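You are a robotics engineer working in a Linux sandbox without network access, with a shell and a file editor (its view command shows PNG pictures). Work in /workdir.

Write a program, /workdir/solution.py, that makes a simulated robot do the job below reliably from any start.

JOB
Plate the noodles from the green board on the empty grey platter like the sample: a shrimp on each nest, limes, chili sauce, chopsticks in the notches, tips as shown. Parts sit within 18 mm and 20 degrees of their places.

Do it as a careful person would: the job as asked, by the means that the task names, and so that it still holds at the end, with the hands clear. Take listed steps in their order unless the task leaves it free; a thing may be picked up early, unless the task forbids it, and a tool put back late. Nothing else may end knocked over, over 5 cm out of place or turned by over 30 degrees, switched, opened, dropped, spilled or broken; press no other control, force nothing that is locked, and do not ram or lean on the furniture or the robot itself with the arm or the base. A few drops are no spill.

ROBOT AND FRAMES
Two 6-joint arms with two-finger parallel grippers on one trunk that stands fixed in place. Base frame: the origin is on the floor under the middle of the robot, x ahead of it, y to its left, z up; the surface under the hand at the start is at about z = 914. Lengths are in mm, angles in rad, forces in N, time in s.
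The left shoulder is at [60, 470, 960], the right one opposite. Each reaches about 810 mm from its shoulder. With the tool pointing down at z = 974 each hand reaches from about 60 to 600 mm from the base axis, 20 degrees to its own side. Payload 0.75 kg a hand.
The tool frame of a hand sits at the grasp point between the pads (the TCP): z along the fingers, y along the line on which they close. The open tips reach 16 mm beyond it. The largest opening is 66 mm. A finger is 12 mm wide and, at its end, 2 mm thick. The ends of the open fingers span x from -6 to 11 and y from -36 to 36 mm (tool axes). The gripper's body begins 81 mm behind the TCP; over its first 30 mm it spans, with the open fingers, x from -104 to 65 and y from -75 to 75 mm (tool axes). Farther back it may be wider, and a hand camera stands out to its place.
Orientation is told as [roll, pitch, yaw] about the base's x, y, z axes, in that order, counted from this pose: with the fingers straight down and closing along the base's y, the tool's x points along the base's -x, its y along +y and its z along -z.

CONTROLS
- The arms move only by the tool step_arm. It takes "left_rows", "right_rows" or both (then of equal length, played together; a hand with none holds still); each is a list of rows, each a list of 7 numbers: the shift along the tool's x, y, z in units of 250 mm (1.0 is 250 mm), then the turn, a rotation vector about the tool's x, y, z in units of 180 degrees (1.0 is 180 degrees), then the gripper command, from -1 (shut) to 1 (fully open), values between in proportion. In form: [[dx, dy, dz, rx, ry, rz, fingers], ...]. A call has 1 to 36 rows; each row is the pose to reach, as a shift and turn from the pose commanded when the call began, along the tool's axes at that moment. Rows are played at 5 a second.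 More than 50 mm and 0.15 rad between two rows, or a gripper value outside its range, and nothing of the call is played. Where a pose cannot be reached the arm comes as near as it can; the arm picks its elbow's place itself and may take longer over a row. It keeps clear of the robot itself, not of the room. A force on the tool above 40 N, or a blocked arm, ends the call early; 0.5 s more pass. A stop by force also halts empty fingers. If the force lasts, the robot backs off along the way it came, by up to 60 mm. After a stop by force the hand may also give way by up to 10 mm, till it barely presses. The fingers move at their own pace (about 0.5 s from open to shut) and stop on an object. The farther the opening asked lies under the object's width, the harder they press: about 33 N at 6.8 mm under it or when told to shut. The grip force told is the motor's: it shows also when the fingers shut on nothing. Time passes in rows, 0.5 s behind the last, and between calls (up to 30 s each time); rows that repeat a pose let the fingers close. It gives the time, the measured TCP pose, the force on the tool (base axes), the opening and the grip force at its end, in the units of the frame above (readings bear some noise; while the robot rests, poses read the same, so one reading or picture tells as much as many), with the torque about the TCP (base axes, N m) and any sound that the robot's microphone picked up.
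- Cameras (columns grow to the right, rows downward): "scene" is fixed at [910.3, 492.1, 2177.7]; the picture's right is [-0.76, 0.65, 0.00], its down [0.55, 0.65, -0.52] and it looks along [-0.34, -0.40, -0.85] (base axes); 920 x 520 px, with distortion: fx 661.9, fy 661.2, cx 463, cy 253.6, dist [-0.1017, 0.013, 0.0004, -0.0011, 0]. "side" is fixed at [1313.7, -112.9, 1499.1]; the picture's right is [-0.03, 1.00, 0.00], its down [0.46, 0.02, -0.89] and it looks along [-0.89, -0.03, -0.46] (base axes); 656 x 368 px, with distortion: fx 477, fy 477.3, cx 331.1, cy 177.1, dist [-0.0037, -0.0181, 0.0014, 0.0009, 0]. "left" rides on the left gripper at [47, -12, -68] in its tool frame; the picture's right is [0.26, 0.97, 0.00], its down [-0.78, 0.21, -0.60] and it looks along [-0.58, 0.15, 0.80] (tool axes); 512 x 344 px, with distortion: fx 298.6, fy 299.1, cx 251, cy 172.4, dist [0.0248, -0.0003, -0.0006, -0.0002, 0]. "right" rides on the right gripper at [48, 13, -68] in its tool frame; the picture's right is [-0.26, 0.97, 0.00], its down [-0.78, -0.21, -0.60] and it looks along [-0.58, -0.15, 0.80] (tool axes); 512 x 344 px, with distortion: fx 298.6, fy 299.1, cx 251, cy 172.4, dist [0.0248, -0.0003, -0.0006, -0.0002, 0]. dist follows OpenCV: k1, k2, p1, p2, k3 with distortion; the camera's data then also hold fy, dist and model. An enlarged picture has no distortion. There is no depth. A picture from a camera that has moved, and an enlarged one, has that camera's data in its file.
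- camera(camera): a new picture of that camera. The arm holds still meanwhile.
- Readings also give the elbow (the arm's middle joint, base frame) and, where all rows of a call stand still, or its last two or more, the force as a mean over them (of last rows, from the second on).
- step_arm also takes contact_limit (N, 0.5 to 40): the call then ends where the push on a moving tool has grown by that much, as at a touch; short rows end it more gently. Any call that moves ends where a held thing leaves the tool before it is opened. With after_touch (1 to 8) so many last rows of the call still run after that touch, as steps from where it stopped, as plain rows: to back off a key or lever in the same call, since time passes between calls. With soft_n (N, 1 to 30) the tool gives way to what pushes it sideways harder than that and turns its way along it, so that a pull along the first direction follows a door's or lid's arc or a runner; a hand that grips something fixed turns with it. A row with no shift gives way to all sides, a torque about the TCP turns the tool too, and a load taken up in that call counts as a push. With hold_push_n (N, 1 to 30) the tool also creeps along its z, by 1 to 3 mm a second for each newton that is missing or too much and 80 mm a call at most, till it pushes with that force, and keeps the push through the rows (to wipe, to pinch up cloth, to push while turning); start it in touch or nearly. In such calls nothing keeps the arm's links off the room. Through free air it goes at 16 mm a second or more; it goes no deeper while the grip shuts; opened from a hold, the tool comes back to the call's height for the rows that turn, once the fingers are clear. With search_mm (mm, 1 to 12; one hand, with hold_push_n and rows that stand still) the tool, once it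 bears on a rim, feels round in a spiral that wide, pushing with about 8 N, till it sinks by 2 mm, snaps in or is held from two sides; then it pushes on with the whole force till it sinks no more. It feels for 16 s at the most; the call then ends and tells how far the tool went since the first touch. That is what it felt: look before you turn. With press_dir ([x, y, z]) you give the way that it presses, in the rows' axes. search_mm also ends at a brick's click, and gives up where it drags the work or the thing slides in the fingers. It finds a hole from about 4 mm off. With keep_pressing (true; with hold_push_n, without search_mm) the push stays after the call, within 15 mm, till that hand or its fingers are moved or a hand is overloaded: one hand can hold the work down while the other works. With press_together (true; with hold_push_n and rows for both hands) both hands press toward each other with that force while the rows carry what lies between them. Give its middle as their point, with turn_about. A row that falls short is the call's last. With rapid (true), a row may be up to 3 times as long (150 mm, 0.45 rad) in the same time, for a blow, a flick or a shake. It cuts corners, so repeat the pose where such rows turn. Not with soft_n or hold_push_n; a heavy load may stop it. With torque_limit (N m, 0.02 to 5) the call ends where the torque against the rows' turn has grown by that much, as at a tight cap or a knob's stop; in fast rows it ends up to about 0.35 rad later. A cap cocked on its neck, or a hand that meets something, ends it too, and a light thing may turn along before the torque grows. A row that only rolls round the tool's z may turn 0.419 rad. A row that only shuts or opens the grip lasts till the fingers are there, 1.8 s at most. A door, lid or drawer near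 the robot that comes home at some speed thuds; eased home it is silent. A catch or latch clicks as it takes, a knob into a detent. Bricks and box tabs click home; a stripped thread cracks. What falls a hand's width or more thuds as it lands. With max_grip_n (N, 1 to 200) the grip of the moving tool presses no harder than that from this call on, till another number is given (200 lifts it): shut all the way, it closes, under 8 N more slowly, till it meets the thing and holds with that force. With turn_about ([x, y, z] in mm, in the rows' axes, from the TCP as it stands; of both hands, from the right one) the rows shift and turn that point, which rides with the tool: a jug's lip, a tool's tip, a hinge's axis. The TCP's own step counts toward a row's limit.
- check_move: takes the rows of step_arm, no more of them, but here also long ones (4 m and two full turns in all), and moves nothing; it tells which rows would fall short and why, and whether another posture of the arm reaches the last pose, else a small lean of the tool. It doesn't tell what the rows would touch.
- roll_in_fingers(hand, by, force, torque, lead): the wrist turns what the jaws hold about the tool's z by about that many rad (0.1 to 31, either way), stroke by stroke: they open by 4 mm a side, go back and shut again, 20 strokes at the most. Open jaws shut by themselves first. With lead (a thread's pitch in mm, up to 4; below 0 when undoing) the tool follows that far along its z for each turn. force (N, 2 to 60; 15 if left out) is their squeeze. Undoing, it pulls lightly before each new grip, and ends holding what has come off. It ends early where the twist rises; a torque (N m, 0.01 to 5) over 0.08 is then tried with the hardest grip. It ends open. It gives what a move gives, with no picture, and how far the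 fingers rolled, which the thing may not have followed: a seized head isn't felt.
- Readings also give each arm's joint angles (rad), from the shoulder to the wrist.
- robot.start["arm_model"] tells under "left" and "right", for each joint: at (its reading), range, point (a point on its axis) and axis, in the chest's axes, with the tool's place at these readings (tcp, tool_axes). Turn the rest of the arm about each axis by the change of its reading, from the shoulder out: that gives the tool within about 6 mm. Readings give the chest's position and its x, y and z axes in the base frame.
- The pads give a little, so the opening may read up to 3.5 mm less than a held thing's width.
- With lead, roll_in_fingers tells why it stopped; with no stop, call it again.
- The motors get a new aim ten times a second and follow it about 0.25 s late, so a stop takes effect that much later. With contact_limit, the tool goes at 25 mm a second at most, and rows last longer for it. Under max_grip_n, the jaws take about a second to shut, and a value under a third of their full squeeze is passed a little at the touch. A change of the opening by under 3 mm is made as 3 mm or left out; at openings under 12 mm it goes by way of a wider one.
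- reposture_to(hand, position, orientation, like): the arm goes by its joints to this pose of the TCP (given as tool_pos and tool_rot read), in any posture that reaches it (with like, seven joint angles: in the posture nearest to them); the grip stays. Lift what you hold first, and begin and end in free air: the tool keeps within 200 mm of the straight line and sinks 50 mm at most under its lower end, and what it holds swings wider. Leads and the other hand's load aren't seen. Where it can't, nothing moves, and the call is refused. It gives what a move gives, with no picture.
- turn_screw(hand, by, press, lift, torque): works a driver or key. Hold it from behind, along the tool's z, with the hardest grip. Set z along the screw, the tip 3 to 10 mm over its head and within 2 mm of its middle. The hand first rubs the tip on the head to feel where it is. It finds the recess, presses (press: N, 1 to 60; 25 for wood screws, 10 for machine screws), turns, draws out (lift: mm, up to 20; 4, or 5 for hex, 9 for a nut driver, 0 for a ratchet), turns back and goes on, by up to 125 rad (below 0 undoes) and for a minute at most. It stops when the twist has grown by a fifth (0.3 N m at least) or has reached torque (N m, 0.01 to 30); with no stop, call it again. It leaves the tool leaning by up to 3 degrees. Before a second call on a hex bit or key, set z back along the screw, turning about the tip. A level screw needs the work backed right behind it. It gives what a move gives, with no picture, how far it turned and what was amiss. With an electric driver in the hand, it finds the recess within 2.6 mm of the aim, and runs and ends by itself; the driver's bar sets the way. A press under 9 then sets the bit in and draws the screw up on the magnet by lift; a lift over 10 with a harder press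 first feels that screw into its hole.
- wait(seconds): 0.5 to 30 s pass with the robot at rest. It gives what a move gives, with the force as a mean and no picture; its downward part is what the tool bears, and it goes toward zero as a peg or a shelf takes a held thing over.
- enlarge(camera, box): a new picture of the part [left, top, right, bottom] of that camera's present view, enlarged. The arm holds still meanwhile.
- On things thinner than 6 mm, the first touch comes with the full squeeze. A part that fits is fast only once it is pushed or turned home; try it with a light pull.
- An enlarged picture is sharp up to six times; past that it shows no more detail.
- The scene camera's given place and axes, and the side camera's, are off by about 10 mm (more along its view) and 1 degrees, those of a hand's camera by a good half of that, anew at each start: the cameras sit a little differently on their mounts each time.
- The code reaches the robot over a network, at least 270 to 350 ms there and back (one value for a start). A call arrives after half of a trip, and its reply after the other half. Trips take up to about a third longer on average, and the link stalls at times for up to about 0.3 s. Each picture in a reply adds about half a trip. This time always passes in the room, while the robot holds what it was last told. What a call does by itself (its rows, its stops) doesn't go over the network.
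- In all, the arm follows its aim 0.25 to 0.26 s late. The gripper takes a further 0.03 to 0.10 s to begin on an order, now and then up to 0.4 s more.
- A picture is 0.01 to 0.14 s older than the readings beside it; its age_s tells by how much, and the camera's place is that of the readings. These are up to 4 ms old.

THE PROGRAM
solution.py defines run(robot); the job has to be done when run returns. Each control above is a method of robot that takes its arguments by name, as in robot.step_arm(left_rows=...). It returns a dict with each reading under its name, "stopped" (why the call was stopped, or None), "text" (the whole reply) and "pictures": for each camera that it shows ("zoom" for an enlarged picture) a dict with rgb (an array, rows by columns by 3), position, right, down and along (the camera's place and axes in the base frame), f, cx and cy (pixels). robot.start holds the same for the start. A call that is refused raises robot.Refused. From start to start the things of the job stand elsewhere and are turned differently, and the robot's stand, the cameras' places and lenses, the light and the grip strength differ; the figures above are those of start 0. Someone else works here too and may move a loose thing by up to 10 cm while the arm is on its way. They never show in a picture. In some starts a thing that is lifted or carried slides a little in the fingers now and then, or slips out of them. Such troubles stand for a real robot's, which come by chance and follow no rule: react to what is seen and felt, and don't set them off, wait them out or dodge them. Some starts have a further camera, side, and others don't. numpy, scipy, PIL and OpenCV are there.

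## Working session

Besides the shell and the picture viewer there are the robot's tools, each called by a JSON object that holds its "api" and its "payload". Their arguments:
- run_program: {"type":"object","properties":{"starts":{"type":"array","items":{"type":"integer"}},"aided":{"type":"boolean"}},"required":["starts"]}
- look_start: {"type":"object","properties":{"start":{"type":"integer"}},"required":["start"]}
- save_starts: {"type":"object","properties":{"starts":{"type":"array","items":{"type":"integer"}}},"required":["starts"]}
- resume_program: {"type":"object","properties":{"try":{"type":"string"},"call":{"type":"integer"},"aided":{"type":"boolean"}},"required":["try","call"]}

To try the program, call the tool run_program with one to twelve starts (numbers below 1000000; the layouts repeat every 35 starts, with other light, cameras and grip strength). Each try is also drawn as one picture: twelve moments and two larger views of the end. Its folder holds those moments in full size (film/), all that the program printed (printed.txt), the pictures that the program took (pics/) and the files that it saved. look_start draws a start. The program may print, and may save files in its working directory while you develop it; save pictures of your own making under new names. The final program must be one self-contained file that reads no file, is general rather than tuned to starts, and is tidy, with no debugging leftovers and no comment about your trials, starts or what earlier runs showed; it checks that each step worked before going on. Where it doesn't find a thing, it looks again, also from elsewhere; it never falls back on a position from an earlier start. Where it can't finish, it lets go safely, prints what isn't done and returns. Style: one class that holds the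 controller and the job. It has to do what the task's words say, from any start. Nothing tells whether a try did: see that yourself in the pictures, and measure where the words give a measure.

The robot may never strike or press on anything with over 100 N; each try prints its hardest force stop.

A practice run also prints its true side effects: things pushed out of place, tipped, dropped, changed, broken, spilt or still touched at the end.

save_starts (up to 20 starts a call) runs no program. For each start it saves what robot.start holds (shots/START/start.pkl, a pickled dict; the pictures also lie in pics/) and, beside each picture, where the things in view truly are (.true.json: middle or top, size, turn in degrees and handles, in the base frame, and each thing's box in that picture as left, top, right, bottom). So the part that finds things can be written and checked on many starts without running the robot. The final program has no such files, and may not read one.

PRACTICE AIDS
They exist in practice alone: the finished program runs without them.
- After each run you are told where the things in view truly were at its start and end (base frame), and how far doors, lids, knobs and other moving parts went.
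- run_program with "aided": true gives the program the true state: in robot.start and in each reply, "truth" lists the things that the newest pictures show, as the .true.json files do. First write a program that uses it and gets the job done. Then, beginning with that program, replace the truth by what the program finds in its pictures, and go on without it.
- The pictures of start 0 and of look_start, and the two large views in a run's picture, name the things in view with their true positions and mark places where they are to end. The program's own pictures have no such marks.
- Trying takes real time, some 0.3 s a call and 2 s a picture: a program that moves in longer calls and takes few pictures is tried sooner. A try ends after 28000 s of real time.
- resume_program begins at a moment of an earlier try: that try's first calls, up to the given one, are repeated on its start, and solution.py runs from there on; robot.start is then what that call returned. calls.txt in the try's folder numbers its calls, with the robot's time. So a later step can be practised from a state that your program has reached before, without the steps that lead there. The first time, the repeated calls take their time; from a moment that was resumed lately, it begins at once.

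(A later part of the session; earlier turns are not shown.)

```bash
cd /workdir; cat src/c_plan.py src/d_move.py
```

```text
    # -------------------------------------------------------------------------------------- planning

    def obstacles(self, things):
        """Height maps of the trays and these things: with a tight margin, with an easy one, and for travel."""
        return Record(**{name: with_things(self.wider_ground[margin], things, margin) + np.float32(FLOOR_GAP)
                         for name, margin in (('tight', 2), ('easy', 6), ('far', 14))})

    def strain(self, hand, tools, openings, widths, obstacles):
        """The cost of tool poses: infinite out of reach or in collision, else low where upright and roomy."""
        joints = self.joints_for(hand, tools)
        possible = ((joints > JOINT_RANGE[0]) & (joints < JOINT_RANGE[1])).all(-1) & (lean(tools) > np.pi - 1)
        costs, tools, joints = np.full(possible.shape, np.inf), tools[possible], joints[possible]
        if len(tools):
            openings, widths = (np.broadcast_to(values, possible.shape)[possible] for values in (openings, widths))
            fingers = np.concatenate([fingers_at(tools, openings), fingers_at(tools, widths, FINGER_POINTS[:6])], 1)
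            tight, easy, body, far = ((points[..., 2] - height_at(heights, points)).min(-1) for points, heights in (
                (fingers, obstacles.tight), (fingers, obstacles.easy),
                (transform(tools, BODY_POINTS), obstacles.easy), (transform(tools, BODY_POINTS), obstacles.far)))
            cost = ((np.pi - lean(tools)) / 0.6) ** 2 + 4 * np.maximum(0.8 - joints[:, 2], 0) + (joints[:, 5] / 5) ** 2
            costs[possible] = np.where((tight > 0) & (body > 5), cost + (easy < 0) + (far < 15), np.inf)
        return costs

    def holds(self, hand, kind, placed, turns, obstacles, which=slice(None)):
        """For a part at these poses, each grip's cost and tool pose, with the best of the turns."""
        grips = GRIPS[kind]
        tools = (placed[..., None, :, :] @ turns.poses)[..., None, :, :] @ grips.tools[which]
        costs = self.strain(hand, tools, grips.openings[which], grips.widths[which], obstacles) + turns.costs[:, None]
        return costs.min(-2), np.take_along_axis(tools, costs.argmin(-2)[..., None, :, None, None], -4)[..., 0, :, :, :]

    def pick_costs(self, hand, thing):
        others = self.obstacles([other for other in self.things if other is not thing])
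        costs, tools = self.holds(hand, thing.kind, thing.pose, ANY_TURN if KINDS[thing.kind].round else NO_TURN, others)
        for failed in self.failed_grips:
            costs = costs + np.exp(-((difference(failed, tools) / np.repeat((25, 0.25), 3)) ** 2).sum(-1))
        return costs + GRIPS[thing.kind].costs, tools

    def put_costs(self, hand, kind, goal, things):
        return self.holds(hand, kind, goal, LEEWAY[kind], self.obstacles(things))[0]

    def free_spots(self, kind, others):
        """Poses between the arms at which a part can be set down for a while, and their costs."""
        shape, spots = KINDS[kind].shape, grid(np.arange(300, 561, 15), np.arange(-210, 211, 15), (0,))
        distance = np.max([np.linalg.norm((spots - shoulder(hand))[:, :2], axis=1) for hand in SIDE], 0)
        angles = np.radians([0] if KINDS[kind].round else range(0, 360, 20))
        poses, base = pose(about(Z, angles), spots[:, None]), shape.points[shape.normals[:, 2] < -0.5]
        feet = transform(poses, base[::len(base) // 30])
        level = height_at(self.wider_ground[6], feet).max(-1)
        borne = (height_at(-grown(-self.ground, 6), feet) == level[..., None]).mean(-1)
        free = height_at(with_things(np.zeros_like(self.ground), others, 20), feet).max(-1) == 0
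        poses[..., 2, 3] = level - shape.skin[:, 2].min()
        costs = 4 * (1 - borne) + 0.6 * (level == COUNTER) + np.maximum(310 - feet[..., 0].min(-1), 0) / 30
        costs = np.where(free & (borne > 0.75) & (feet[..., 0] > 262).all(-1), costs, np.inf)
        order, chosen = np.argsort(costs.min(1) + distance / 40), []
        for k in order[np.isfinite(costs.min(1)[order])]:
            if len(chosen) < 16 and all(np.linalg.norm(spots[k] - spots[other]) > 25 for other in chosen):
                chosen.append(k)
        usable = np.isfinite(costs[chosen])
        return poses[chosen][usable], costs[chosen][usable]

    def by_spots(self, hand, kind, costs, spots, obstacles):
        """For each spot, the least cost of a move between it and the pose that these grip costs are for."""
        costs = np.where(GRIPS[kind].clears_floor, costs, np.inf)
        order = np.argsort(costs)
        firsts = np.sort(np.unique(GRIPS[kind].families[order], return_index=True)[1])
        which = order[firsts][np.isfinite(costs[order[firsts]])][:30]
        if not len(which) or not len(spots):
            return np.full(len(spots), np.inf)
        turns = ANY_TURN if KINDS[kind].round else NO_TURN
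        return (self.holds(hand, kind, spots, turns, obstacles, which)[0] + costs[which]).min(-1)

    def route(self, thing, goal):
        """The best next move toward a goal: straight there, or to a free spot from which another grip gets there."""
        kind, others = thing.kind, [other for other in self.things if other is not thing]
        picks = {hand: self.pick_costs(hand, thing)[0] for hand in SIDE}
        puts = {hand: self.put_costs(hand, kind, goal, others) for hand in SIDE}
        moves = [Record(cost=(picks[hand] + puts[hand]).min(), hand=hand, goal=goal) for hand in SIDE]
        if min(move.cost for move in moves) > RELAY_COST:
            obstacles = self.obstacles(others)
            spots, costs = self.free_spots(kind, others)
            costs = costs + np.min([self.by_spots(hand, kind, puts[hand] + GRIPS[kind].costs, spots, obstacles)
                                    for hand in SIDE], 0)
            for hand in SIDE if len(spots) else ():
                total = costs + self.by_spots(hand, kind, picks[hand], spots, obstacles)
                moves.append(Record(cost=total.min() + RELAY_COST, hand=hand, goal=spots[total.argmin()]))
        move = min(moves, key=lambda move: move.cost)
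        move.thing, move.final = thing, move.goal is goal
        return move

    def choose_grip(self, move, near=None):
        """The best grip for a move, if possible close to a tool pose that was chosen before."""
        thing = move.thing
        costs, tools = self.pick_costs(move.hand, thing)
        costs = costs + self.put_costs(move.hand, thing.kind, move.goal, [t for t in self.things if t is not thing])
        if near is not None:
            costs = costs + np.minimum(2 * np.linalg.norm(difference(near, tools)[:, 3:], axis=1), 1)
        k, grips = costs.argmin(), GRIPS[thing.kind]
        return Record(tool=tools[k], width=grips.widths[k], opening=grips.openings[k]) if np.isfinite(costs[k]) else None

    def places(self):
        """The sample's places on the empty platter, each with the thing that fills it, if any."""
        places = []
        for kind, x, y, degrees in SAMPLE:
            place = Record(kind=kind, pose=self.tray('platter') @ pose(about(Z, np.radians(degrees)), (x, y, 0)), ready=True)
            if kind == 'shrimp':
                nest = next(other.thing for other in places if np.linalg.norm((other.pose - place.pose)[:2, 3]) < 5)
                place.ready = nest is not None
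                place.pose[:2, 3] = nest.pose[:2, 3] if nest else place.pose[:2, 3]
            place.pose = lowered(KINDS[kind].shape, place.pose, self.support(kind) if place.ready else self.ground + 30)
            place.thing = next((thing for thing in self.things if self.fills(thing, place)), None)
            places.append(place)
        return places

    @staticmethod
    def fills(thing, place):
        if thing.kind != place.kind or not place.ready:
            return False
        offset = inverse(place.pose) @ thing.pose
        if thing.kind == 'stick':
            ends = transform(offset, np.outer((-1, 1), 82 * Y))
            return np.abs(ends[:, 0]).max() < 4 and offset[1, 1] > 0 and abs(offset[1, 3]) < 11
        turned = 0 if KINDS[thing.kind].round else abs(heading(offset))
        return np.linalg.norm(offset[:3, 3]) < 11 and turned < np.radians(14) and lean(offset) < 0.3

    def ease(self, place, things):
        return min((self.put_costs(hand, place.kind, place.pose, things) + GRIPS[place.kind].costs).min() for hand in SIDE)

    def next_move(self, places):
        """Follow the task's order, but put off a place whose part would be badly in the way of a later one."""
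        done = [place.thing for place in places if place.thing]
        empty = [place for place in places if not place.thing]
        costs = [self.ease(place, done) for place in empty]
        kinds = list(dict.fromkeys(place.kind for place in empty))
        queue = [place for _, place in sorted(zip(costs, empty), key=lambda pair: (kinds.index(pair[1].kind), -pair[0]))]
        for strict in (True, False):
            for place in queue:
                added = [place] + [other for other in empty if not other.ready and
                                   np.linalg.norm((other.pose - place.pose)[:2, 3]) < 5]
                if not place.ready or strict and any(
                        self.ease(other, done + added) > cost + 2.5 for other, cost in zip(empty, costs)
                        if 5 < np.linalg.norm((other.pose - place.pose)[:2, 3]) < 170):
                    continue
                loose = [thing for thing in self.things if thing.kind == place.kind and not any(thing is t for t in done)]
                moves = [self.route(thing, place.pose) for thing in loose if self.is_free(place, thing)]
                move = min(moves, key=lambda move: move.cost, default=None)
                if move and np.isfinite(move.cost):
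                    return move
        return None

    def is_free(self, place, thing):
        """Whether nothing but this thing lies on a place."""
        points = transform(place.pose, KINDS[place.kind].shape.skin)
        heights = with_things(np.zeros_like(self.ground), [other for other in self.things if other is not thing])
        return (height_at(heights, points) < points[:, 2] + 4).all()

    # -------------------------------------------------------------------------------------- moving

    def within_reach(self, hand, tools):
        """The poses, drawn toward the shoulder as far as the arm's length and the wrist's bend ask."""
        for _ in range(15):
            wrist = wrist_of(hand, tools) - self.state[SLOT[hand, 'base']]
            too_far = np.linalg.norm(wrist[..., :2], axis=-1) - np.sqrt(STRETCH ** 2 - wrist[..., 2] ** 2)
            too_bent = self.joints_for(hand, tools)[..., 4] - (JOINT_STOPS[1, 4] - 0.04)
            pull = np.where(too_far > 0.1, too_far, np.maximum(110 * too_bent, 0))
            if pull.max() < 0.1:
                break
            tools = shifted(tools, -pull[..., None] * unit(wrist * (1, 1, 0)))
        return tools

    def play(self, hand, aims, **limits):
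        """Command these joint angles, one in each row. Gives whether all were played."""
        for first in range(0, len(aims), 36):
            steps = difference(tool_of(hand, self.aim[hand]), tool_of(hand, np.array(aims[first:first + 36])))
            rows = np.c_[steps / np.repeat((250, np.pi), 3), np.full(len(steps), self.grip[hand])]
            try:
                self.readings = self.robot.step_arm(**{hand + '_rows': rows.tolist()}, **limits)
            except self.robot.Refused:
                return False
            self.aim[hand] = aims[first + len(steps) - 1]
            if self.readings['stopped'] or 'out of reach' in self.readings['text']:
                self.aim[hand], self.aim_spread[hand] = joints_of(hand, self.read_tool(hand)), AIM_SPREAD
                return False
        return True

    def move(self, hand, waypoints, pace, touching=False):
        """Lead the tool on straight lines through true poses, at a pace in mm a row. Gives whether it was not stopped.

        Each joint's aim is set ahead by its sag and its friction. What is left of an error corrects the next
        aims, unless the move is meant to end in a touch.
        """
        path, aims = [], [self.aim[hand]]
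        for start, end in zip([self.tool(hand), *waypoints], waypoints):
            step = difference(start, end)
            count = int(max(np.linalg.norm(step[:3]) / pace, np.linalg.norm(step[3:]) / min(pace / 200, 0.13))) + 1
            path.extend(start @ twist(np.outer(np.arange(1, count + 1) / count, step)))
        joints = before = joints_of(hand, self.read_tool(hand))
        lead = self.aim[hand] + slack(hand, joints)[0] - joints
        way = np.unwrap([joints, *self.joints_for(hand, self.within_reach(hand, np.array(path)))], axis=0)
        for wanted in way[1:].clip(*JOINT_STOPS):
            sag, band = slack(hand, wanted)
            moving = np.abs(wanted - joints) > 4e-4
            lead = np.where(moving, np.sign(wanted - joints) * band, np.clip(lead, -band, band))
            joints = np.where(moving, wanted, joints)
            aims.extend(in_rows(hand, aims[-1], joints - sag + lead))
        if not self.play(hand, aims[1:]):
            return False
        if not touching:
            self.learn_aim(hand, joints_of(hand, self.read_tool(hand)) - joints, joints != before)
        return True

    def learn_aim(self, hand, error, driven):
        """Rows count from a commanded pose that is not told. Estimate it from the joints' errors (a Kalman step)."""
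        def corrected(step):
            return joints_of(hand, MIDDLE @ twist(step) @ inverse(MIDDLE) @ tool_of(hand, self.aim[hand]))
        slopes = (corrected(1e-5 * np.eye(6)) - corrected(np.zeros(6))).T / 1e-5
        spread, noise = self.aim_spread[hand] + AIM_DRIFT, np.diag(np.where(driven, 1, 25) * JOINT_SCATTER ** 2)
        total = slopes @ spread @ slopes.T + noise
        total += noise * max(error @ np.linalg.solve(total, error) / 12 - 1, 0)
        gain = spread @ slopes.T @ np.linalg.inv(total)
        self.aim[hand], self.aim_spread[hand] = corrected(gain @ error), spread - gain @ slopes @ spread

    def miss(self, hand, target):
        """How far the tool is from a target."""
        return np.linalg.norm(self.tool(hand)[:3, 3] - self.within_reach(hand, target)[:3, 3])

    def settle(self, hand, target, pace):
        """Go to the target and correct what is left of an error. Gives whether the tool got there."""
        for attempt in range(3):
            if not self.move(hand, [target], pace) or self.miss(hand, target) > 8:
                return False
            if self.miss(hand, target) < 1.5:
                break
        return self.miss(hand, target) < 3.5

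    def upward_push(self, hand):
        """The push from below on the tool as the shoulder feels it: of all joints, it shows the least friction."""
        arm = (self.tool(hand)[:3, 3] - shoulder(hand)) / 1000
        moment = np.cross(arm, self.readings[hand + '_contact_force']) + self.readings[hand + '_ft_torque']
        return np.cross(Z, moment) @ arm / (arm[:2] @ arm[:2])

    def touch_down(self, hand, target):
        """Go on a little past the target, until the floor is felt. Gives whether the tool was not stopped."""
        for depth in (1.5, 3, 4.5, 6):
            if not self.move(hand, [shifted(target, -depth * Z)], 3, touching=True):
                return False
            if self.upward_push(hand) > 3.5:
                break
        return True

    def set_fingers(self, hand, opening, **limits):
        self.grip[hand] = 2 * opening / OPEN - 1
        self.play(hand, [self.aim[hand]] * 2, **limits)
        return self.readings[hand + '_gripper_width']

    def headroom(self, hand, tools, heights):
        """How far the hand and its load are above the height map at these poses."""
        opening = max(self.readings[hand + '_gripper_width'], (self.grip[hand] + 1) * OPEN / 2)
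        points = [fingers_at(tools, opening), transform(tools, BODY_POINTS)]
        if self.held:
            points.append(transform(tools @ self.held.in_hand, KINDS[self.held.kind].shape.skin))
        points = np.concatenate(points, -2)
        return (points[..., 2] - height_at(heights, points)).min(-1)

    def travel(self, hand, target, pace=36):
        """Rise as far as things on the way ask, swing over by the joints with the load level, and come down.

        Gives whether the tool got there.
        """
        heights = self.obstacles(self.things).far
        for attempt in range(3):
            start = self.tool(hand)
            ends = joints_of(hand, np.array([start, self.within_reach(hand, target)]))
            swing = np.linalg.norm(target[:3, 3] - start[:3, 3]) / pace + np.abs(ends[1] - ends[0]).max() / 0.2
            arc = tool_of(hand, np.linspace(*ends, int(swing) + 2))
            for _ in range(3 if self.held else 0):
                ups = (arc @ self.held.in_hand)[:, :3, 2]
                arc[:, :3, :3] = turn(np.cross(ups, unit(np.linspace(ups[0], ups[-1], len(arc))))) @ arc[:, :3, :3]
            for _ in range(2):
                arc = self.within_reach(hand, arc)
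                needed = arc[:, 2, 3] + np.maximum(12 - self.headroom(hand, arc, heights), 0)
                arc[:, 2, 3] = (needed - 0.4 * np.linalg.norm(arc[:, None, :2, 3] - arc[:, :2, 3], axis=-1)).max(1)
            easy_start = shifted(start, min(8, arc[0, 2, 3] - start[2, 3]) * Z)
            easy_end = shifted(target, min(10, arc[-1, 2, 3] - target[2, 3]) * Z)
            if self.move(hand, [easy_start, *arc, easy_end, target], pace) and self.miss(hand, target) < 7:
                return True
            if self.held and not self.still_holds(hand):
                break
        return False

    def still_holds(self, hand):
        """Whether the fingers are still as far apart as the held part keeps them."""
        return self.set_fingers(hand, 0) > 0.6 * self.held.width

    def park(self, hand):
        """Take an empty hand out of the scene camera's view and out of the other arm's way."""
        target = pose(about(Z, -0.9 * SIDE[hand]) @ DOWN, (250, -700 * SIDE[hand], 1140))
        if self.miss(hand, target) > 40:
            self.travel(hand, target, 42)
```

```bash
cd /workdir; cat src/e_job.py; cat dev/harness.py; cat dev/sum.py; cat dev/lg.py; cat dev/mk.sh; cat dev/ed.py
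```

```text
    # -------------------------------------------------------------------------------------- looking

    def zoom_on(self, name, margin):
        """An enlarged view of a tray, the things nearest to it and a margin."""
        corners = transform(self.tray(name), grid(*np.outer(TRAY_SIZE[name], (-0.5, 0.5)), (20,)))
        points = np.vstack([corners, *(thing.pose[:3, 3] for thing in self.things if self.nearest_tray(thing) == name)])
        return self.picture('scene', (points[:, None] + margin * np.array([X, -X, Y, -Y])).reshape(-1, 3))

    def view_pose(self, hand, spot, roll, tilt):
        """A pose from which the hand's camera sees a spot on the counter."""
        bearing = np.arctan2(*(spot[:2] - shoulder(hand)[:2])[::-1])
        axes = about(Z, bearing) @ about(Y, -tilt) @ DOWN @ about(Z, roll)
        sight = axes @ unit(np.array([-0.4, 0, 1]))
        return self.within_reach(hand, pose(axes, np.append(spot[:2], COUNTER) + 150 * sight / sight[2]))

    def calibrate(self):
        """Find the trays, and fit the cameras and the arms to their outlines in views from all sides."""
        self.grip = dict.fromkeys(SIDE, 1.0)
        for hand in SIDE:
            self.park(hand)
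            if not any(self.fit_fingers(self.picture(hand), (14, 10, 8, 6, 4, 2, 1, 0.7)) for attempt in range(3)):
                return False
        whole = self.picture('scene')
        if not all(self.find_tray(whole, name) for name in TRAYS):
            return False
        views = [self.zoom_on(name, 70) for name in TRAYS]
        for hand, name in (('left', 'board'), ('right', 'platter')):
            for roll, tilt, along in ((-2.3, 0.5, 90), (-1.4, 0, -90), (-0.5, 0.3, 60), (0.4, 0, -60), (1.3, 0.5, 90),
                                      (2.2, 0.1, -90), (0.8, 0.6, None)):
                spot = (transform(self.tray(name), along * X[None])[0] if along else
                        (self.tray('board')[:3, 3] + self.tray('platter')[:3, 3]) / 2)
                self.travel(hand, self.view_pose(hand, spot, roll * SIDE[hand], tilt), 42)
                views.append(self.picture(hand))
            self.park(hand)
        wrong = self.fit_trays(views, (25, 25, 20, 15, 12, 10, 8, 6, 5, 4, 3, 3, 2, 2, 1.5))
        self.spread *= 6
        self.orient_board(views[1])
        self.weigh_notches(views[0])
        return len(wrong) < 6 and not any(sight.view.name == 'scene' for sight in wrong)

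    def missing(self):
        known = [thing.kind for thing in self.things + [self.held] * bool(self.held)]
        return [name for name, kind in KINDS.items() if known.count(name) < kind.count]

    def survey(self):
        """Bring all knowledge up to date from the scene camera, with both arms out of its way."""
        for hand in SIDE:
            self.park(hand)
        for margin in (50, 140):
            for name in TRAYS:
                for moved in self.observe(self.zoom_on(name, margin)):
                    self.find_tray(self.picture('scene'), moved)
                    self.fit_trays([self.zoom_on(moved, 70)], (15, 12, 10, 8, 6, 5, 4, 3, 2, 1.5))
                    self.observe(self.zoom_on(moved, margin))
            if not self.missing():
                return

    def search(self):
        """Look round the trays from close by, until all parts are known."""
        for hand, name in (('left', 'board'), ('right', 'platter')):
            for x, y in ((-1, -1), (0, -1), (1, -1), (1, 1), (0, 1), (-1, 1)):
                if self.missing():
                    spot = transform(self.tray(name), np.array([[150 * x, 0.4 * TRAY_SIZE[name][1] * y, 0]]))[0]
                    self.travel(hand, self.view_pose(hand, spot, self.rng.uniform(-1, 1), 0.3))
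                    self.look(hand)
            self.park(hand)

    def look(self, hand, focus=None):
        """Learn from the hand's camera. Gives the names of the trays that are not where they were."""
        view = self.picture(hand)
        if self.held:
            self.check_held(view)
        return self.observe(view, focus)

    def check_held(self, view):
        """Measure how the part sits between the fingers."""
        thing, tool = self.held, view.pose @ inverse(self.eye(view.name, self.state))
        expected, back = tool @ thing.in_hand, inverse(view.pose)
        evidence = evidence_for(view, thing.kind, view.hidden)
        area = agreement(view, thing.kind, evidence, back @ expected)[1] * (1 - NEUTRAL)

        def judge(poses):
            change = difference(thing.in_hand, inverse(tool) @ poses)
            doubt = 0.006 * np.linalg.norm(change * (1, 1, 1, 20, 20, 20), axis=-1)
            return poses, agreement(view, thing.kind, evidence, back @ poses)[0] / area - doubt
        play = KINDS[thing.kind].play + (0, 0, 5, 0, 0, 0)
        thing.pose = climb(judge, expected[None], 0.6 * play, 10, self.rng)[0]
        self.polish(view, thing, view.hidden)
        thing.match = self.quality(view, thing, view.hidden)[1]
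        thing.in_hand = inverse(tool) @ thing.pose

    # -------------------------------------------------------------------------------------- the job

    def approach(self, move):
        """Bring the hand over a thing and look at it from there, until the grip is settled. Gives that grip, or None."""
        hand, thing, grip = move.hand, move.thing, self.choose_grip(move)
        for attempt in range(4):
            before, self.grip[hand] = grip, 2 * grip.opening / OPEN - 1
            if not self.travel(hand, grip.tool @ pose(position=-48 * Z)):
                self.failed_grips.append(grip.tool)
                return None
            self.look(hand, thing)
            grip = self.choose_grip(move, before.tool) if any(other is thing for other in self.things) else None
            if grip is None:
                break
            change = difference(before.tool, grip.tool)
            if np.linalg.norm(change[:3]) < 8 and np.linalg.norm(change[3:]) < 0.25:
                return grip
        self.failed_grips.append(before.tool)
        return None

    def pick(self, move):
        """Take a thing and try the grip with a short lift. Gives whether it is in the hand."""
        hand, thing, grip = move.hand, move.thing, self.approach(move)
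        if grip is None:
            return False
        self.grip[hand] = 2 * grip.opening / OPEN - 1
        tips = fingers_at(grip.tool, grip.opening)
        touch = thing.kind == 'lime' and (tips[:, 2] - height_at(self.ground, tips)).min() < FLOOR_GAP + 1
        if (self.move(hand, [grip.tool @ pose(position=-36 * Z)], 8) and self.settle(hand, shifted(grip.tool, 2 * touch * Z), 6)
                and (not touch or self.touch_down(hand, grip.tool))):
            thing.width, start = self.set_fingers(hand, 0, max_grip_n=GRIP_FORCE[thing.kind]), self.tool(hand)
            if abs(thing.width + 1 - grip.width) < 0.1 * grip.width + 3:
                self.move(hand, [shifted(start, 9 * Z)], 3)
                if self.set_fingers(hand, 0) > thing.width - 1.5:
                    self.things = [other for other in self.things if other is not thing]
                    self.held, thing.origin, thing.in_hand = thing, start, inverse(start) @ thing.pose
                    return True
                if self.readings[hand + '_gripper_width'] > 0.6 * thing.width:
                    self.move(hand, [shifted(start, 2 * Z)], 3, touching=True)
        self.failed_grips.append(grip.tool)
        self.let_go(hand, grip.opening)
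        return False

    def let_go(self, hand, opening):
        """Open the fingers and draw them back along their length."""
        self.held = None
        self.set_fingers(hand, opening)
        self.move(hand, [self.tool(hand) @ pose(position=-back * Z) for back in (12, 50)], 10)

    def put_pose(self, hand, goal):
        """The best tool pose that sets the held part down on a goal, or None."""
        thing, width = self.held, self.readings[hand + '_gripper_width']
        turns, drops = LEEWAY[thing.kind], np.array([0, 1, 2, 3.5, 5])
        tools = shifted((goal @ turns.poses @ inverse(thing.in_hand))[:, None], np.outer(drops, Z))
        costs = self.strain(hand, tools, min(width + 11, OPEN), width, self.obstacles(self.things))
        costs = costs + turns.costs[:, None] + 0.7 * drops
        return tools.reshape(-1, 4, 4)[costs.argmin()] if np.isfinite(costs).any() else None

    def carry(self, hand, goal):
        """Bring the held part over a goal and check there how it sits in the fingers. Gives the tool's last pose, or None."""
        tool = self.put_pose(hand, goal)
        for attempt in range(4):
            if tool is None or not self.travel(hand, shifted(tool, 14 * Z), 24):
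                break
            trays = {name: self.tray(name) for name in TRAYS}
            name = self.nearest_tray(Record(pose=goal))
            if name in self.look(hand):
                break
            goal = self.tray(name) @ inverse(trays[name]) @ goal
            before, tool = tool, self.put_pose(hand, goal)
            if tool is not None and np.linalg.norm(difference(before, tool) * (1, 1, 1, 40, 40, 40)) < 14:
                return tool
        return None

    def put(self, move):
        """Set the held part down on its goal or, where that fails, back where it was."""
        hand, thing = move.hand, self.held
        tool = self.carry(hand, move.goal)
        if tool is None and self.still_holds(hand):
            self.failed_grips.append(thing.origin)
            tool = shifted(thing.origin, Z)
            self.travel(hand, shifted(tool, 14 * Z), 24)
        if tool is not None and self.settle(hand, shifted(tool, 6 * Z), 6):
            self.move(hand, [shifted(tool, -Z)], 3, touching=True)
        if self.readings[hand + '_gripper_width'] > 0.6 * thing.width:
            thing.pose = self.tool(hand) @ thing.in_hand
            self.seat(thing)
            self.things.append(thing)
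        self.let_go(hand, min(thing.width + 11, OPEN))
        self.look(hand, thing)

    def work(self):
        """Gives the places that are still empty at the end."""
        if not any(self.calibrate() for attempt in range(2)):
            return self.places()
        if self.notch_vote < 0:
            self.state[SLOT['platter']][2] += np.pi
            self.map_ground()
        searches = 0
        for attempt in range(45):
            self.survey()
            places = self.places()
            move = self.next_move(places)
            if move is None:
                if all(place.thing for place in places) or searches == 3:
                    break
                searches += 1
                self.search()
            elif self.pick(move):
                self.put(move)
        return [place for place in places if not place.thing]


def run(robot):
    empty = Plater(robot).work()
    print('Not done: ' + ', '.join(place.kind for place in empty) if empty else 'All parts are plated.')
"""development wrapper: logs everything, the controller itself never sees the truth"""
import pickle,time,traceback,sys
from sol import *
import sol,viz
np.set_printoptions(linewidth=220,suppress=True,precision=1)
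NAME={'noodle nest':'nest','jumbo shrimp':'shrimp','lime wedge':'lime','chili sauce dish':'dish','red chopstick':'stick'}
class Log:
    def __init__(s,robot,start=None):
        s.r=robot; s.start=start or robot.start; s.Refused=robot.Refused; s.n=0; s.truth=s.start.get('truth'); s.f=open('log.pkl','wb'); pickle.dump(('start',{},s.start),s.f); s.t0=time.time()
    def __getattr__(s,name):
        def f(**k):
            r=getattr(s.r,name)(**k); s.n+=1; q=dict(r); q['pictures']={}
            for c,p in r.get('pictures',{}).items():
                q['pictures'][c]=dict(p,rgb=cv2.imencode('.png',p['rgb'])[1]); s.truth=r.get('truth')
            pickle.dump((name,k,q),s.f); s.f.flush(); return r
        return f
OUT=None
def say(*a):
    global OUT
    OUT=OUT or open('dbg.txt','w'); print(*a,file=OUT,flush=True)
class Dbg(Plater):
    mv=None
    def play(s,hand,aims,**k):
        s.mv=s.mv or open('moves.pkl','wb'); s.played=aims; return super().play(hand,aims,**k)
    def tag(s): return f"[{s.robot.n} {s.readings['t']:.0f}s]"
    def move(s,hand,w,pace,**k):
        q0=joints_of(hand,s.read_tool(hand)); a0=s.aim[hand]; s.played=[]; ok=super().move(hand,w,pace,**k); pickle.dump(dict(hand=hand,q0=q0,a0=a0,aims=np.array(s.played),a1=s.aim[hand],q1=joints_of(hand,s.read_tool(hand)),ok=ok,pace=pace,held=s.held and s.held.kind,n=s.robot.n),s.mv); s.mv.flush(); T=s.within_reach(hand,w[-1]); M=s.tool(hand)
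        say(s.tag(),'   move',hand[0],pace,'to',T[:3,3],'err',M[:3,3]-T[:3,3],f'{np.degrees(np.linalg.norm(difference(T,M)[3:])):.1f}',f'up {s.upward_push(hand):.1f}','w',s.readings[hand+'_gripper_width'],s.readings[hand+'_finger_force'],(s.readings['stopped'] or '')[:70],'SHORT'*('out of reach' in s.readings['text']),s.readings.get('sound') or s.readings.get('sounds') or ''); return ok
    def set_fingers(s,hand,o,**k):
        w=super().set_fingers(hand,o,**k); say(s.tag(),'   fingers',round(o,1),'->',w,s.readings[hand+'_finger_force'],(s.readings['stopped'] or '')[:60]); return w
    def cmp(s,t):
        T=[x for x in s.robot.truth or [] if NAME.get(x['name'])==t.kind]
        if not T: return ''
        G=s.gauge(); p=transform(G,t.pose[None,:3,3])[0]; x=min(T,key=lambda x:np.linalg.norm(p-x['centre']))
        return f"err {p-x['centre']} yaw {0 if KINDS[t.kind].round else np.degrees(wrapped(np.arctan2(t.pose[1,0],t.pose[0,0])+heading(G)-np.radians(x['yaw']))):.0f} tilt {np.degrees(lean(t.pose)):.0f}/{x['tilt']}"
    def gauge(s):
        s.tt=getattr(s,'tt',{})
        for x in (s.robot.start.get('truth') or [])*(not s.tt)+(s.robot.truth or []): s.tt[x['name']]=np.array(x['centre'],float)
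        try: A=np.array([s.tt['oblong platter'],s.tt['garnish board']])[:,:2]
        except KeyError: return np.eye(4)
        B=np.array([s.tray('platter')[:2,3],s.tray('board')[:2,3]]); a=np.arctan2(*(A[1]-A[0])[::-1])-np.arctan2(*(B[1]-B[0])[::-1]); R=about(Z,a)
        return pose(R,np.append(A.mean(0),0)-R@np.append(B.mean(0),0))
    def observe(s,view,*a,**k):
        old={id(t):(t,t.pose.copy()) for t in s.things}; w=super().observe(view,*a,**k); o=[]
        for t in s.things:
            if id(t) not in old: o.append(f'\n        NEW {t.kind} {t.pose[:3,3]} m{t.match:.2f} e{t.edge:.2f} {s.cmp(t)}')
            else:
                d=difference(old.pop(id(t))[1],t.pose); d[5]*=not KINDS[t.kind].round
                if np.linalg.norm(d[:3])>2.5 or np.linalg.norm(d[3:])>.15 or t is getattr(s,'focus',None) and view.name!='scene': o.append(f'\n        upd {t.kind} {t.pose[:3,3]} by {np.linalg.norm(d[:3]):.1f}/{np.degrees(np.linalg.norm(d[3:])):.0f} m{t.match:.2f} e{t.edge:.2f} {s.cmp(t)}')
        for t,p in old.values(): o.append(f'\n        LOST {t.kind} {p[:3,3]} m{t.match:.2f}')
        say(s.tag(),'  see',view.name,' '.join(f'{x.name[0]}{x.share*10:.0f}' for x in s.sights if x.share==x.share),'WRONG'*len(w),*o)
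        cv2.imwrite(f'v{s.robot.n:03d}.jpg',viz.draw(s,view),[1,85]); return w
    def check_held(s,view):
        old=s.held.in_hand; super().check_held(view); d=difference(old,s.held.in_hand); say(s.tag(),'  held',s.held.kind,'shift(tool)',s.held.in_hand[:3,3]-old[:3,3],'turn',np.degrees(old[:3,:3]@d[3:]),f'm{s.held.match:.2f} e{s.held.edge:.2f}',s.cmp(s.held))
    def calibrate(s):
        ok=super().calibrate(); G=s.gauge(); say(s.tag(),'calibrated',ok,'vote',round(s.notch_vote,1),' '.join(f'{x.name[0]}{x.share*10:.0f}' for x in s.sights if x.share==x.share),'gauge',G[:2,3],*[np.degrees(s.state[SLOT[h,'joints']]) for h in SIDE]); return ok
    def dump(s):
        D={k:v for k,v in s.__dict__.items() if k not in('robot','mv','sights','ground','wider_ground','focus')}
        D['things']=[Record(**{k:(None if k=='view' else v) for k,v in t.__dict__.items()}) for t in s.things]
        D['readings']={k:v for k,v in s.readings.items() if k!='pictures'}; D['n']=s.robot.n; D['truth']=s.robot.truth
        pickle.dump(D,open(f'st{s.robot.n:03d}.pkl','wb'))
    @classmethod
    def resumed(cls,robot,folder,n):
        import lg
        D=pickle.load(open(f'/workdir/runs/{folder}/st{n:03d}.pkl','rb')); start=pickle.load(open(f'/workdir/runs/{folder}/log.pkl','rb'))[2]
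        robot=Log(robot,start); robot.n=D.pop('n'); robot.truth=D.pop('truth'); s=cls(robot); s.__dict__.update(D); s.map_ground(); return s
    def next_move(s,places):
        s.dump(); t0=time.time(); m=super().next_move(places); say(s.tag(),'PLACES',''.join('x' if p.thing else '-' for p in places),'missing',s.missing(),f'real {time.time()-s.robot.t0:.0f}s')
        if m: s.focus=m.thing; say(s.tag(),'MOVE',m.thing.kind,m.hand,'final' if m.final else 'relay',f'cost {m.cost:.1f}',m.thing.pose[:3,3],f'lean {np.degrees(lean(m.thing.pose)):.0f}','->',m.goal[:3,3],s.cmp(m.thing))
        return m
    def choose_grip(s,m,near=None):
        g=super().choose_grip(m,near); say(s.tag(),'  grip',g and f'w{g.width} tilt {180-np.degrees(lean(g.tool)):.0f} at {g.tool[:3,3]}'); return g
    def pick(s,m):
        ok=super().pick(m)
        if not ok: say(s.tag(),'PICK FAILED')
        return ok
def run(robot,cls=Dbg):
    try:
        P=cls(Log(robot)); e=P.work(); print('empty:',[p.kind for p in e or []]); say('END',[p.kind for p in e or []])
    except Exception: say(traceback.format_exc()); print(traceback.format_exc()[-600:])
import sys,re,glob
for d in sorted(sum([glob.glob(f'/workdir/runs/{a}*') for a in sys.argv[1:]],[])):
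    L=open(d+'/dbg.txt').read().split('\n'); o=[]; n=''
    last=''
    for l in L:
        m=re.match(r'\[(\d+) (\d+)s\]',l); n=m[1] if m else n
        if 'calibrated' in l: o.append('cal '+' '.join(l.split()[3:6]))
        if ' MOVE ' in l: w=l.split(); o.append(f"{n}:{w[3][:2]}{w[4][0].upper()}{'>'*(w[5]=='relay')}{float(w[7]):.0f}")
        if 'PICK FAILED' in l: o.append('FAIL')
        if 'LOST' in l: o.append('lost-'+l.split()[1][:2])
        if 'WRONG' in l: o.append('WRONG')
        if 'SHORT' in l: o.append('SHORT@'+n)
        if 'stopped' in l: o.append(('DROP@' if 'held' in l else 'STOP@')+n)
        if 'missing' in l and 'missing []' not in l: o.append('miss'+re.search(r'missing (\[.*\])',l)[1].replace("'",''))
        if 'PLACES' in l: last=l.split()[3]+' '+l.split()[1]+' real '+l.split()[-1]
        if 'Error' in l or l.startswith('END'): o.append(l[:150])
    print(d.split('/')[-1],' '.join(o),'|',last)
import pickle,sys
import numpy as np
def stream(f):
    f=open(f,'rb'); o=[]
    while True:
        try: o.append(pickle.load(f))
        except (EOFError,pickle.UnpicklingError): return o
if __name__=='__main__':
    L=stream(sys.argv[1]+'/log.pkl')
    for n in map(int,sys.argv[2:]):
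        name,k,r=L[n]; print(n,name,{a:(len(b) if isinstance(b,list) else b) for a,b in k.items()}); print(r['text'][:1500])
#!/bin/bash
cd /workdir/src; cat $(ls [a-z]_*.py) > ../dev/sol.py
def sub(f,a,b):
    f='/workdir/src/'+f if '/' not in f else f
    s=open(f).read(); assert s.count(a)==1,(f,a,s.count(a)); open(f,'w').write(s.replace(a,b))
```

```bash
cd /workdir; python dev/sum.py 020 | cut -c1-900; ls runs | grep 020
```

```text
020_start0 cal True vote 2.9 41:neL>4 61:neR0 83:neL2 105:neL>4 124:neR0 144:shL>3 164:shR0 183:shR3 204:shL2 222:liL>3 FAIL 238:liL>4 263:liL>7 289:liR0 DROP@298 FAIL 304:liR1 DROP@313 FAIL 319:liR1 DROP@329 FAIL 335:liR3 DROP@348 FAIL 353:liL>8 FAIL 372:liR9 DROP@380 FAIL 386:liR10 FAIL 399:liL>10 lost-sh FAIL 417:diR0 437:stL>4 457:liR10 DROP@465 FAIL 471:stR1 WRONG 490:stL>4 510:stR1 END ['lime', 'lime'] | xxxxxx--xxx 1236s] real 1535s
020_start1 cal True vote 2.8 43:neL2 64:neL>3 82:neR0 FAIL 93:neR0 WRONG 118:neR1 FAIL 131:neR1 FAIL 146:neR0 FAIL 157:neR1 FAIL 168:neR1 WRONG FAIL 179:neR2 FAIL 190:neR2 FAIL 199:neR2 FAIL 209:neR2 FAIL 220:neR2 WRONG FAIL 231:neR2 FAIL 242:neR2 FAIL 258:neR3 FAIL 267:neL>3 284:neR1 FAIL 295:neR1 FAIL 306:neR1 WRONG FAIL 319:neR2 FAIL 331:neR2 FAIL 342:neR1 WRONG WRONG FAIL 353:neR2 FAIL 370:neR2 FAIL 387:neR2 FAIL 398:neR2 FAIL 411:neR2 432:neL>3 454:neR2 FAIL 465:neR3 FAIL 476:neR3 FAIL 487:neR2 FAIL 498:neR3 FAIL 509:neL>3 527:neR2 FAIL 538:neR3 FAIL 549:neL>3 567:neL>3 586:neL>3 605:neL>3 623:neL>3 640:neL>3 660:neL>3 END ['nest', 'shrimp', 'shrimp', 'shrimp', 'lime', 'lime', 'dish', 'stick', 'stick'] | -xx-------- 1674s] real 1870s
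020_start10 cal True vote 2.6 41:neL>3 60:neL4 78:neL2 98:shR2 119:shL2 141:shL2 160:shR0 179:shR0 197:shR0 215:shR0 234:liL>3 255:liR1 276:liL>5 297:shR0 317:shR0 334:liR0 358:shR0 378:shR0 396:shR0 416:shR0 434:shR0 452:diR1 472:shR0 489:shR0 508:shR0 526:stL>5 544:stR2 562:stL>5 581:stR2 END [] | xxxxxxxxxxx 1334s] real 1611s
020_start11 cal True vote 2.3 41:neL>3 lost-ne FAIL 46:neL>3 66:neR0 86:neL2 107:neL>3 125:neR0 142:shR1 162:shL>3 181:shR0 200:shL2 DROP@207 FAIL 213:shL2 DROP@221 FAIL 227:shL3 DROP@235 FAIL 241:shL>3 259:shR0 276:liR1 DROP@285 FAIL 290:liR2 DROP@301 DROP@302 FAIL 307:liR2 DROP@319 FAIL 324:liR2 FAIL 337:liR3 FAIL 354:liL>3 DROP@364 FAIL 369:liR3 FAIL 386:liR2 DROP@399 FAIL 405:liR3 DROP@415 FAIL 420:liL>3 DROP@431 FAIL 436:liL>3 DROP@446 FAIL 451:liL>4 472:liR1 DROP@485 FAIL 490:liR1 DROP@503 FAIL 509:liR1 DROP@520 FAIL 526:liR2 DROP@535 FAIL 541:liR2 FAIL 557:liR2 DROP@565 FAIL 571:liR2 DROP@579 FAIL 585:liR2 FAIL 602:liR2 DROP@611 DROP@612 FAIL 618:liR2 FAIL 633:liR4 DROP@643 DROP@644 FAIL 650:liL>6 672:liR2 DROP@681 FAIL 687:liR2 FAIL 699:liR3 DROP@711 FAIL 716:liL>3 737:liR2 DROP@748 FAIL 754:liR3 FAIL 772:liL>3 END ['lime', 'lime', 'dish', 'stick', 'stick'] | xxxxxx----- 1855s] r
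020_start12 cal True vote 2.9 43:neL1 WRONG 64:neL1 83:neL1 106:neL2 128:shL2 146:shL2 170:shL2 191:liL>3 209:liR0 DROP@219 DROP@220 FAIL 225:liR1 251:liL>3 272:liR0 293:diR2 315:stL6 336:stL6 END [] | xxxxxxxxxxx 884s] real 1133s
020_start13 cal '.join(f'{x.name[0]}{x.share*10:.0f}' for x AttributeError: 'Dbg' object has no attribute 'sights' | 
020_start2 cal True vote -3.2 41:neL2 60:neL>3 FAIL 71:neL>3 88:neR0 107:neL>3 127:neR0 152:shL>4 170:shR2 189:shL>3 lost-sh 207:shR0 227:shL>3 244:shR0 261:liL2 280:liL>6 301:liR0 DROP@310 FAIL 316:liR0 336:diR2 355:stL>4 372:stR1 lost-st miss[stick] 391:stL>4 miss[stick] 411:stR1 miss[stick] miss[stick] WRONG WRONG miss[stick] miss[stick] END ['stick'] | xxxxxxxxx-x 1372s] real 1697s
020_start3 cal True vote 2.5 43:neL0 lost-ne FAIL 48:neL1 67:neL0 86:neL>2 104:neR0 125:shL0 145:shL>3 165:shR0 185:shL>2 205:shR0 223:liL1 246:liL2 FAIL 265:liL5 293:liL6 FAIL 308:liL6 329:liL6 FAIL 341:liL7 363:liL4 393:diL2 413:stL>6 438:stR2 459:stR2 483:stR2 FAIL 495:stR2 FAIL 505:stR2 530:stR2 550:stL>6 573:stL>6 592:stR1 END [] | xxxxxxxxxxx 1494s] real 1745s
020_start5 cal True vote 2.6 41:neL>3 60:neR0 79:neL>3 99:neR0 DROP@107 115:neR0 136:neL>3 157:neR0 176:shL3 199:shR1 218:shL>3 236:shR0 257:shL>3 274:shR0 294:liR3 DROP@305 313:liR1 331:diR2 353:stL6 373:stL>5 391:stR2 END ['lime'] | xxxxxx-xxxx 954s] real 1259s
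020_start6 cal True vote -2.1 41:neL>6 58:neR3 78:neL>4 97:neR1 114:neL>3 137:neR0 157:shL>8 175:shR6 FAIL 186:shR6 FAIL lost-sh miss[shrimp] 199:shL>8 miss[shrimp] 218:shR6 FAIL lost-sh miss[shrimp] 231:shR6 miss[shrimp] 253:shL>6 miss[shrimp] 275:shR3 miss[shrimp] 295:liL>11 FAIL miss[shrimp] 313:liL>10 FAIL miss[shrimp] 332:liL>11 miss[shrimp] 353:liR6 miss[shrimp] 375:liL>6 DROP@382 FAIL miss[shrimp] 390:liL>7 FAIL miss[shrimp] 405:liL>8 DROP@416 FAIL miss[shrimp] 423:liL>8 FAIL miss[shrimp] 443:diR1 miss[shrimp] 469:stL3 miss[shrimp] 490:stL3 miss[shrimp] miss[shrimp] miss[shrimp] miss[shrimp] END ['shrimp', 'lime'] | xxx-xx-xxxx 1492s] real 1785s
020_start8 cal True vote 2.7 43:neL>3 63:neR0 82:neL>3 109:neL>3 126:neR0 147:neL>3 165:neR0 183:shR2 204:shL>3 223:shR0 241:shL>3 260:shR0 281:liR6 308:liL>7 332:liR0 DROP@342 FAIL 348:liR0 lost-li FAIL 353:liR0 DROP@362 FAIL 368:liR1 DROP@380 FAIL 386:liR1 DROP@395 FAIL 400:liR1 FAIL 417:liR1 DROP@425 FAIL 431:liR1 DROP@439 FAIL 445:liR1 DROP@456 FAIL 462:liR2 DROP@471 FAIL 477:liR2 FAIL 494:liR1 DROP@504 FAIL 510:liR2 DROP@518 FAIL 524:liR2 DROP@534 FAIL 540:liR2 DROP@553 FAIL 559:liR3 DROP@567 FAIL 574:liR2 DROP@584 FAIL 590:liR2 DROP@599 FAIL 605:liR3 FAIL 620:liR3 DROP@628 FAIL 634:liL>4 DROP@646 FAIL 651:liR4 FAIL 666:liR4 DROP@675 FAIL 681:liL>3 FAIL 698:liR4 FAIL 711:liL>4 FAIL 723:liL>3 FAIL 737:liR5 DROP@746 DROP@747 FAIL 752:liR4 FAIL 768:liR4 FAIL 782:liR7 FAIL END ['lime', 'lime', 'dish', 'stick', 'stick'] | xxxxxx----- 1963s] real 2086s
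020_start9 cal True vote 3.2 43:neL>4 lost-ne FAIL 51:neL>5 69:neR1 86:neL>4 104:neR0 122:neL>4 140:neR0 DROP@149 157:neR2 176:shL>4 197:shR2 DROP@207 215:shR2 232:shL>4 255:shR1 276:shL2 295:liL>3 FAIL 309:liL4 DROP@318 FAIL 324:liL>4 DROP@334 FAIL 340:liL4 DROP@348 DROP@349 FAIL 354:liL>4 DROP@366 FAIL 372:liL3 DROP@379 FAIL 385:liL2 FAIL 396:liL2 FAIL 408:liL3 429:liL>10 FAIL 434:liL>11 FAIL 439:diR3 458:liL>10 FAIL 470:liL>11 FAIL 475:liL>11 FAIL 480:stL>5 500:stR2 523:stL>4 543:stR1 560:liL>11 FAIL 565:liL>12 FAIL 574:liL>12 FAIL 581:liL>13 FAIL END ['lime'] | xxxxxx-xxxx 1462s] real 1748s
020_start0
020_start1
020_start10
020_start11
020_start12
020_start13
020_start2
020_start3
020_start5
020_start6
020_start8
020_start9
```

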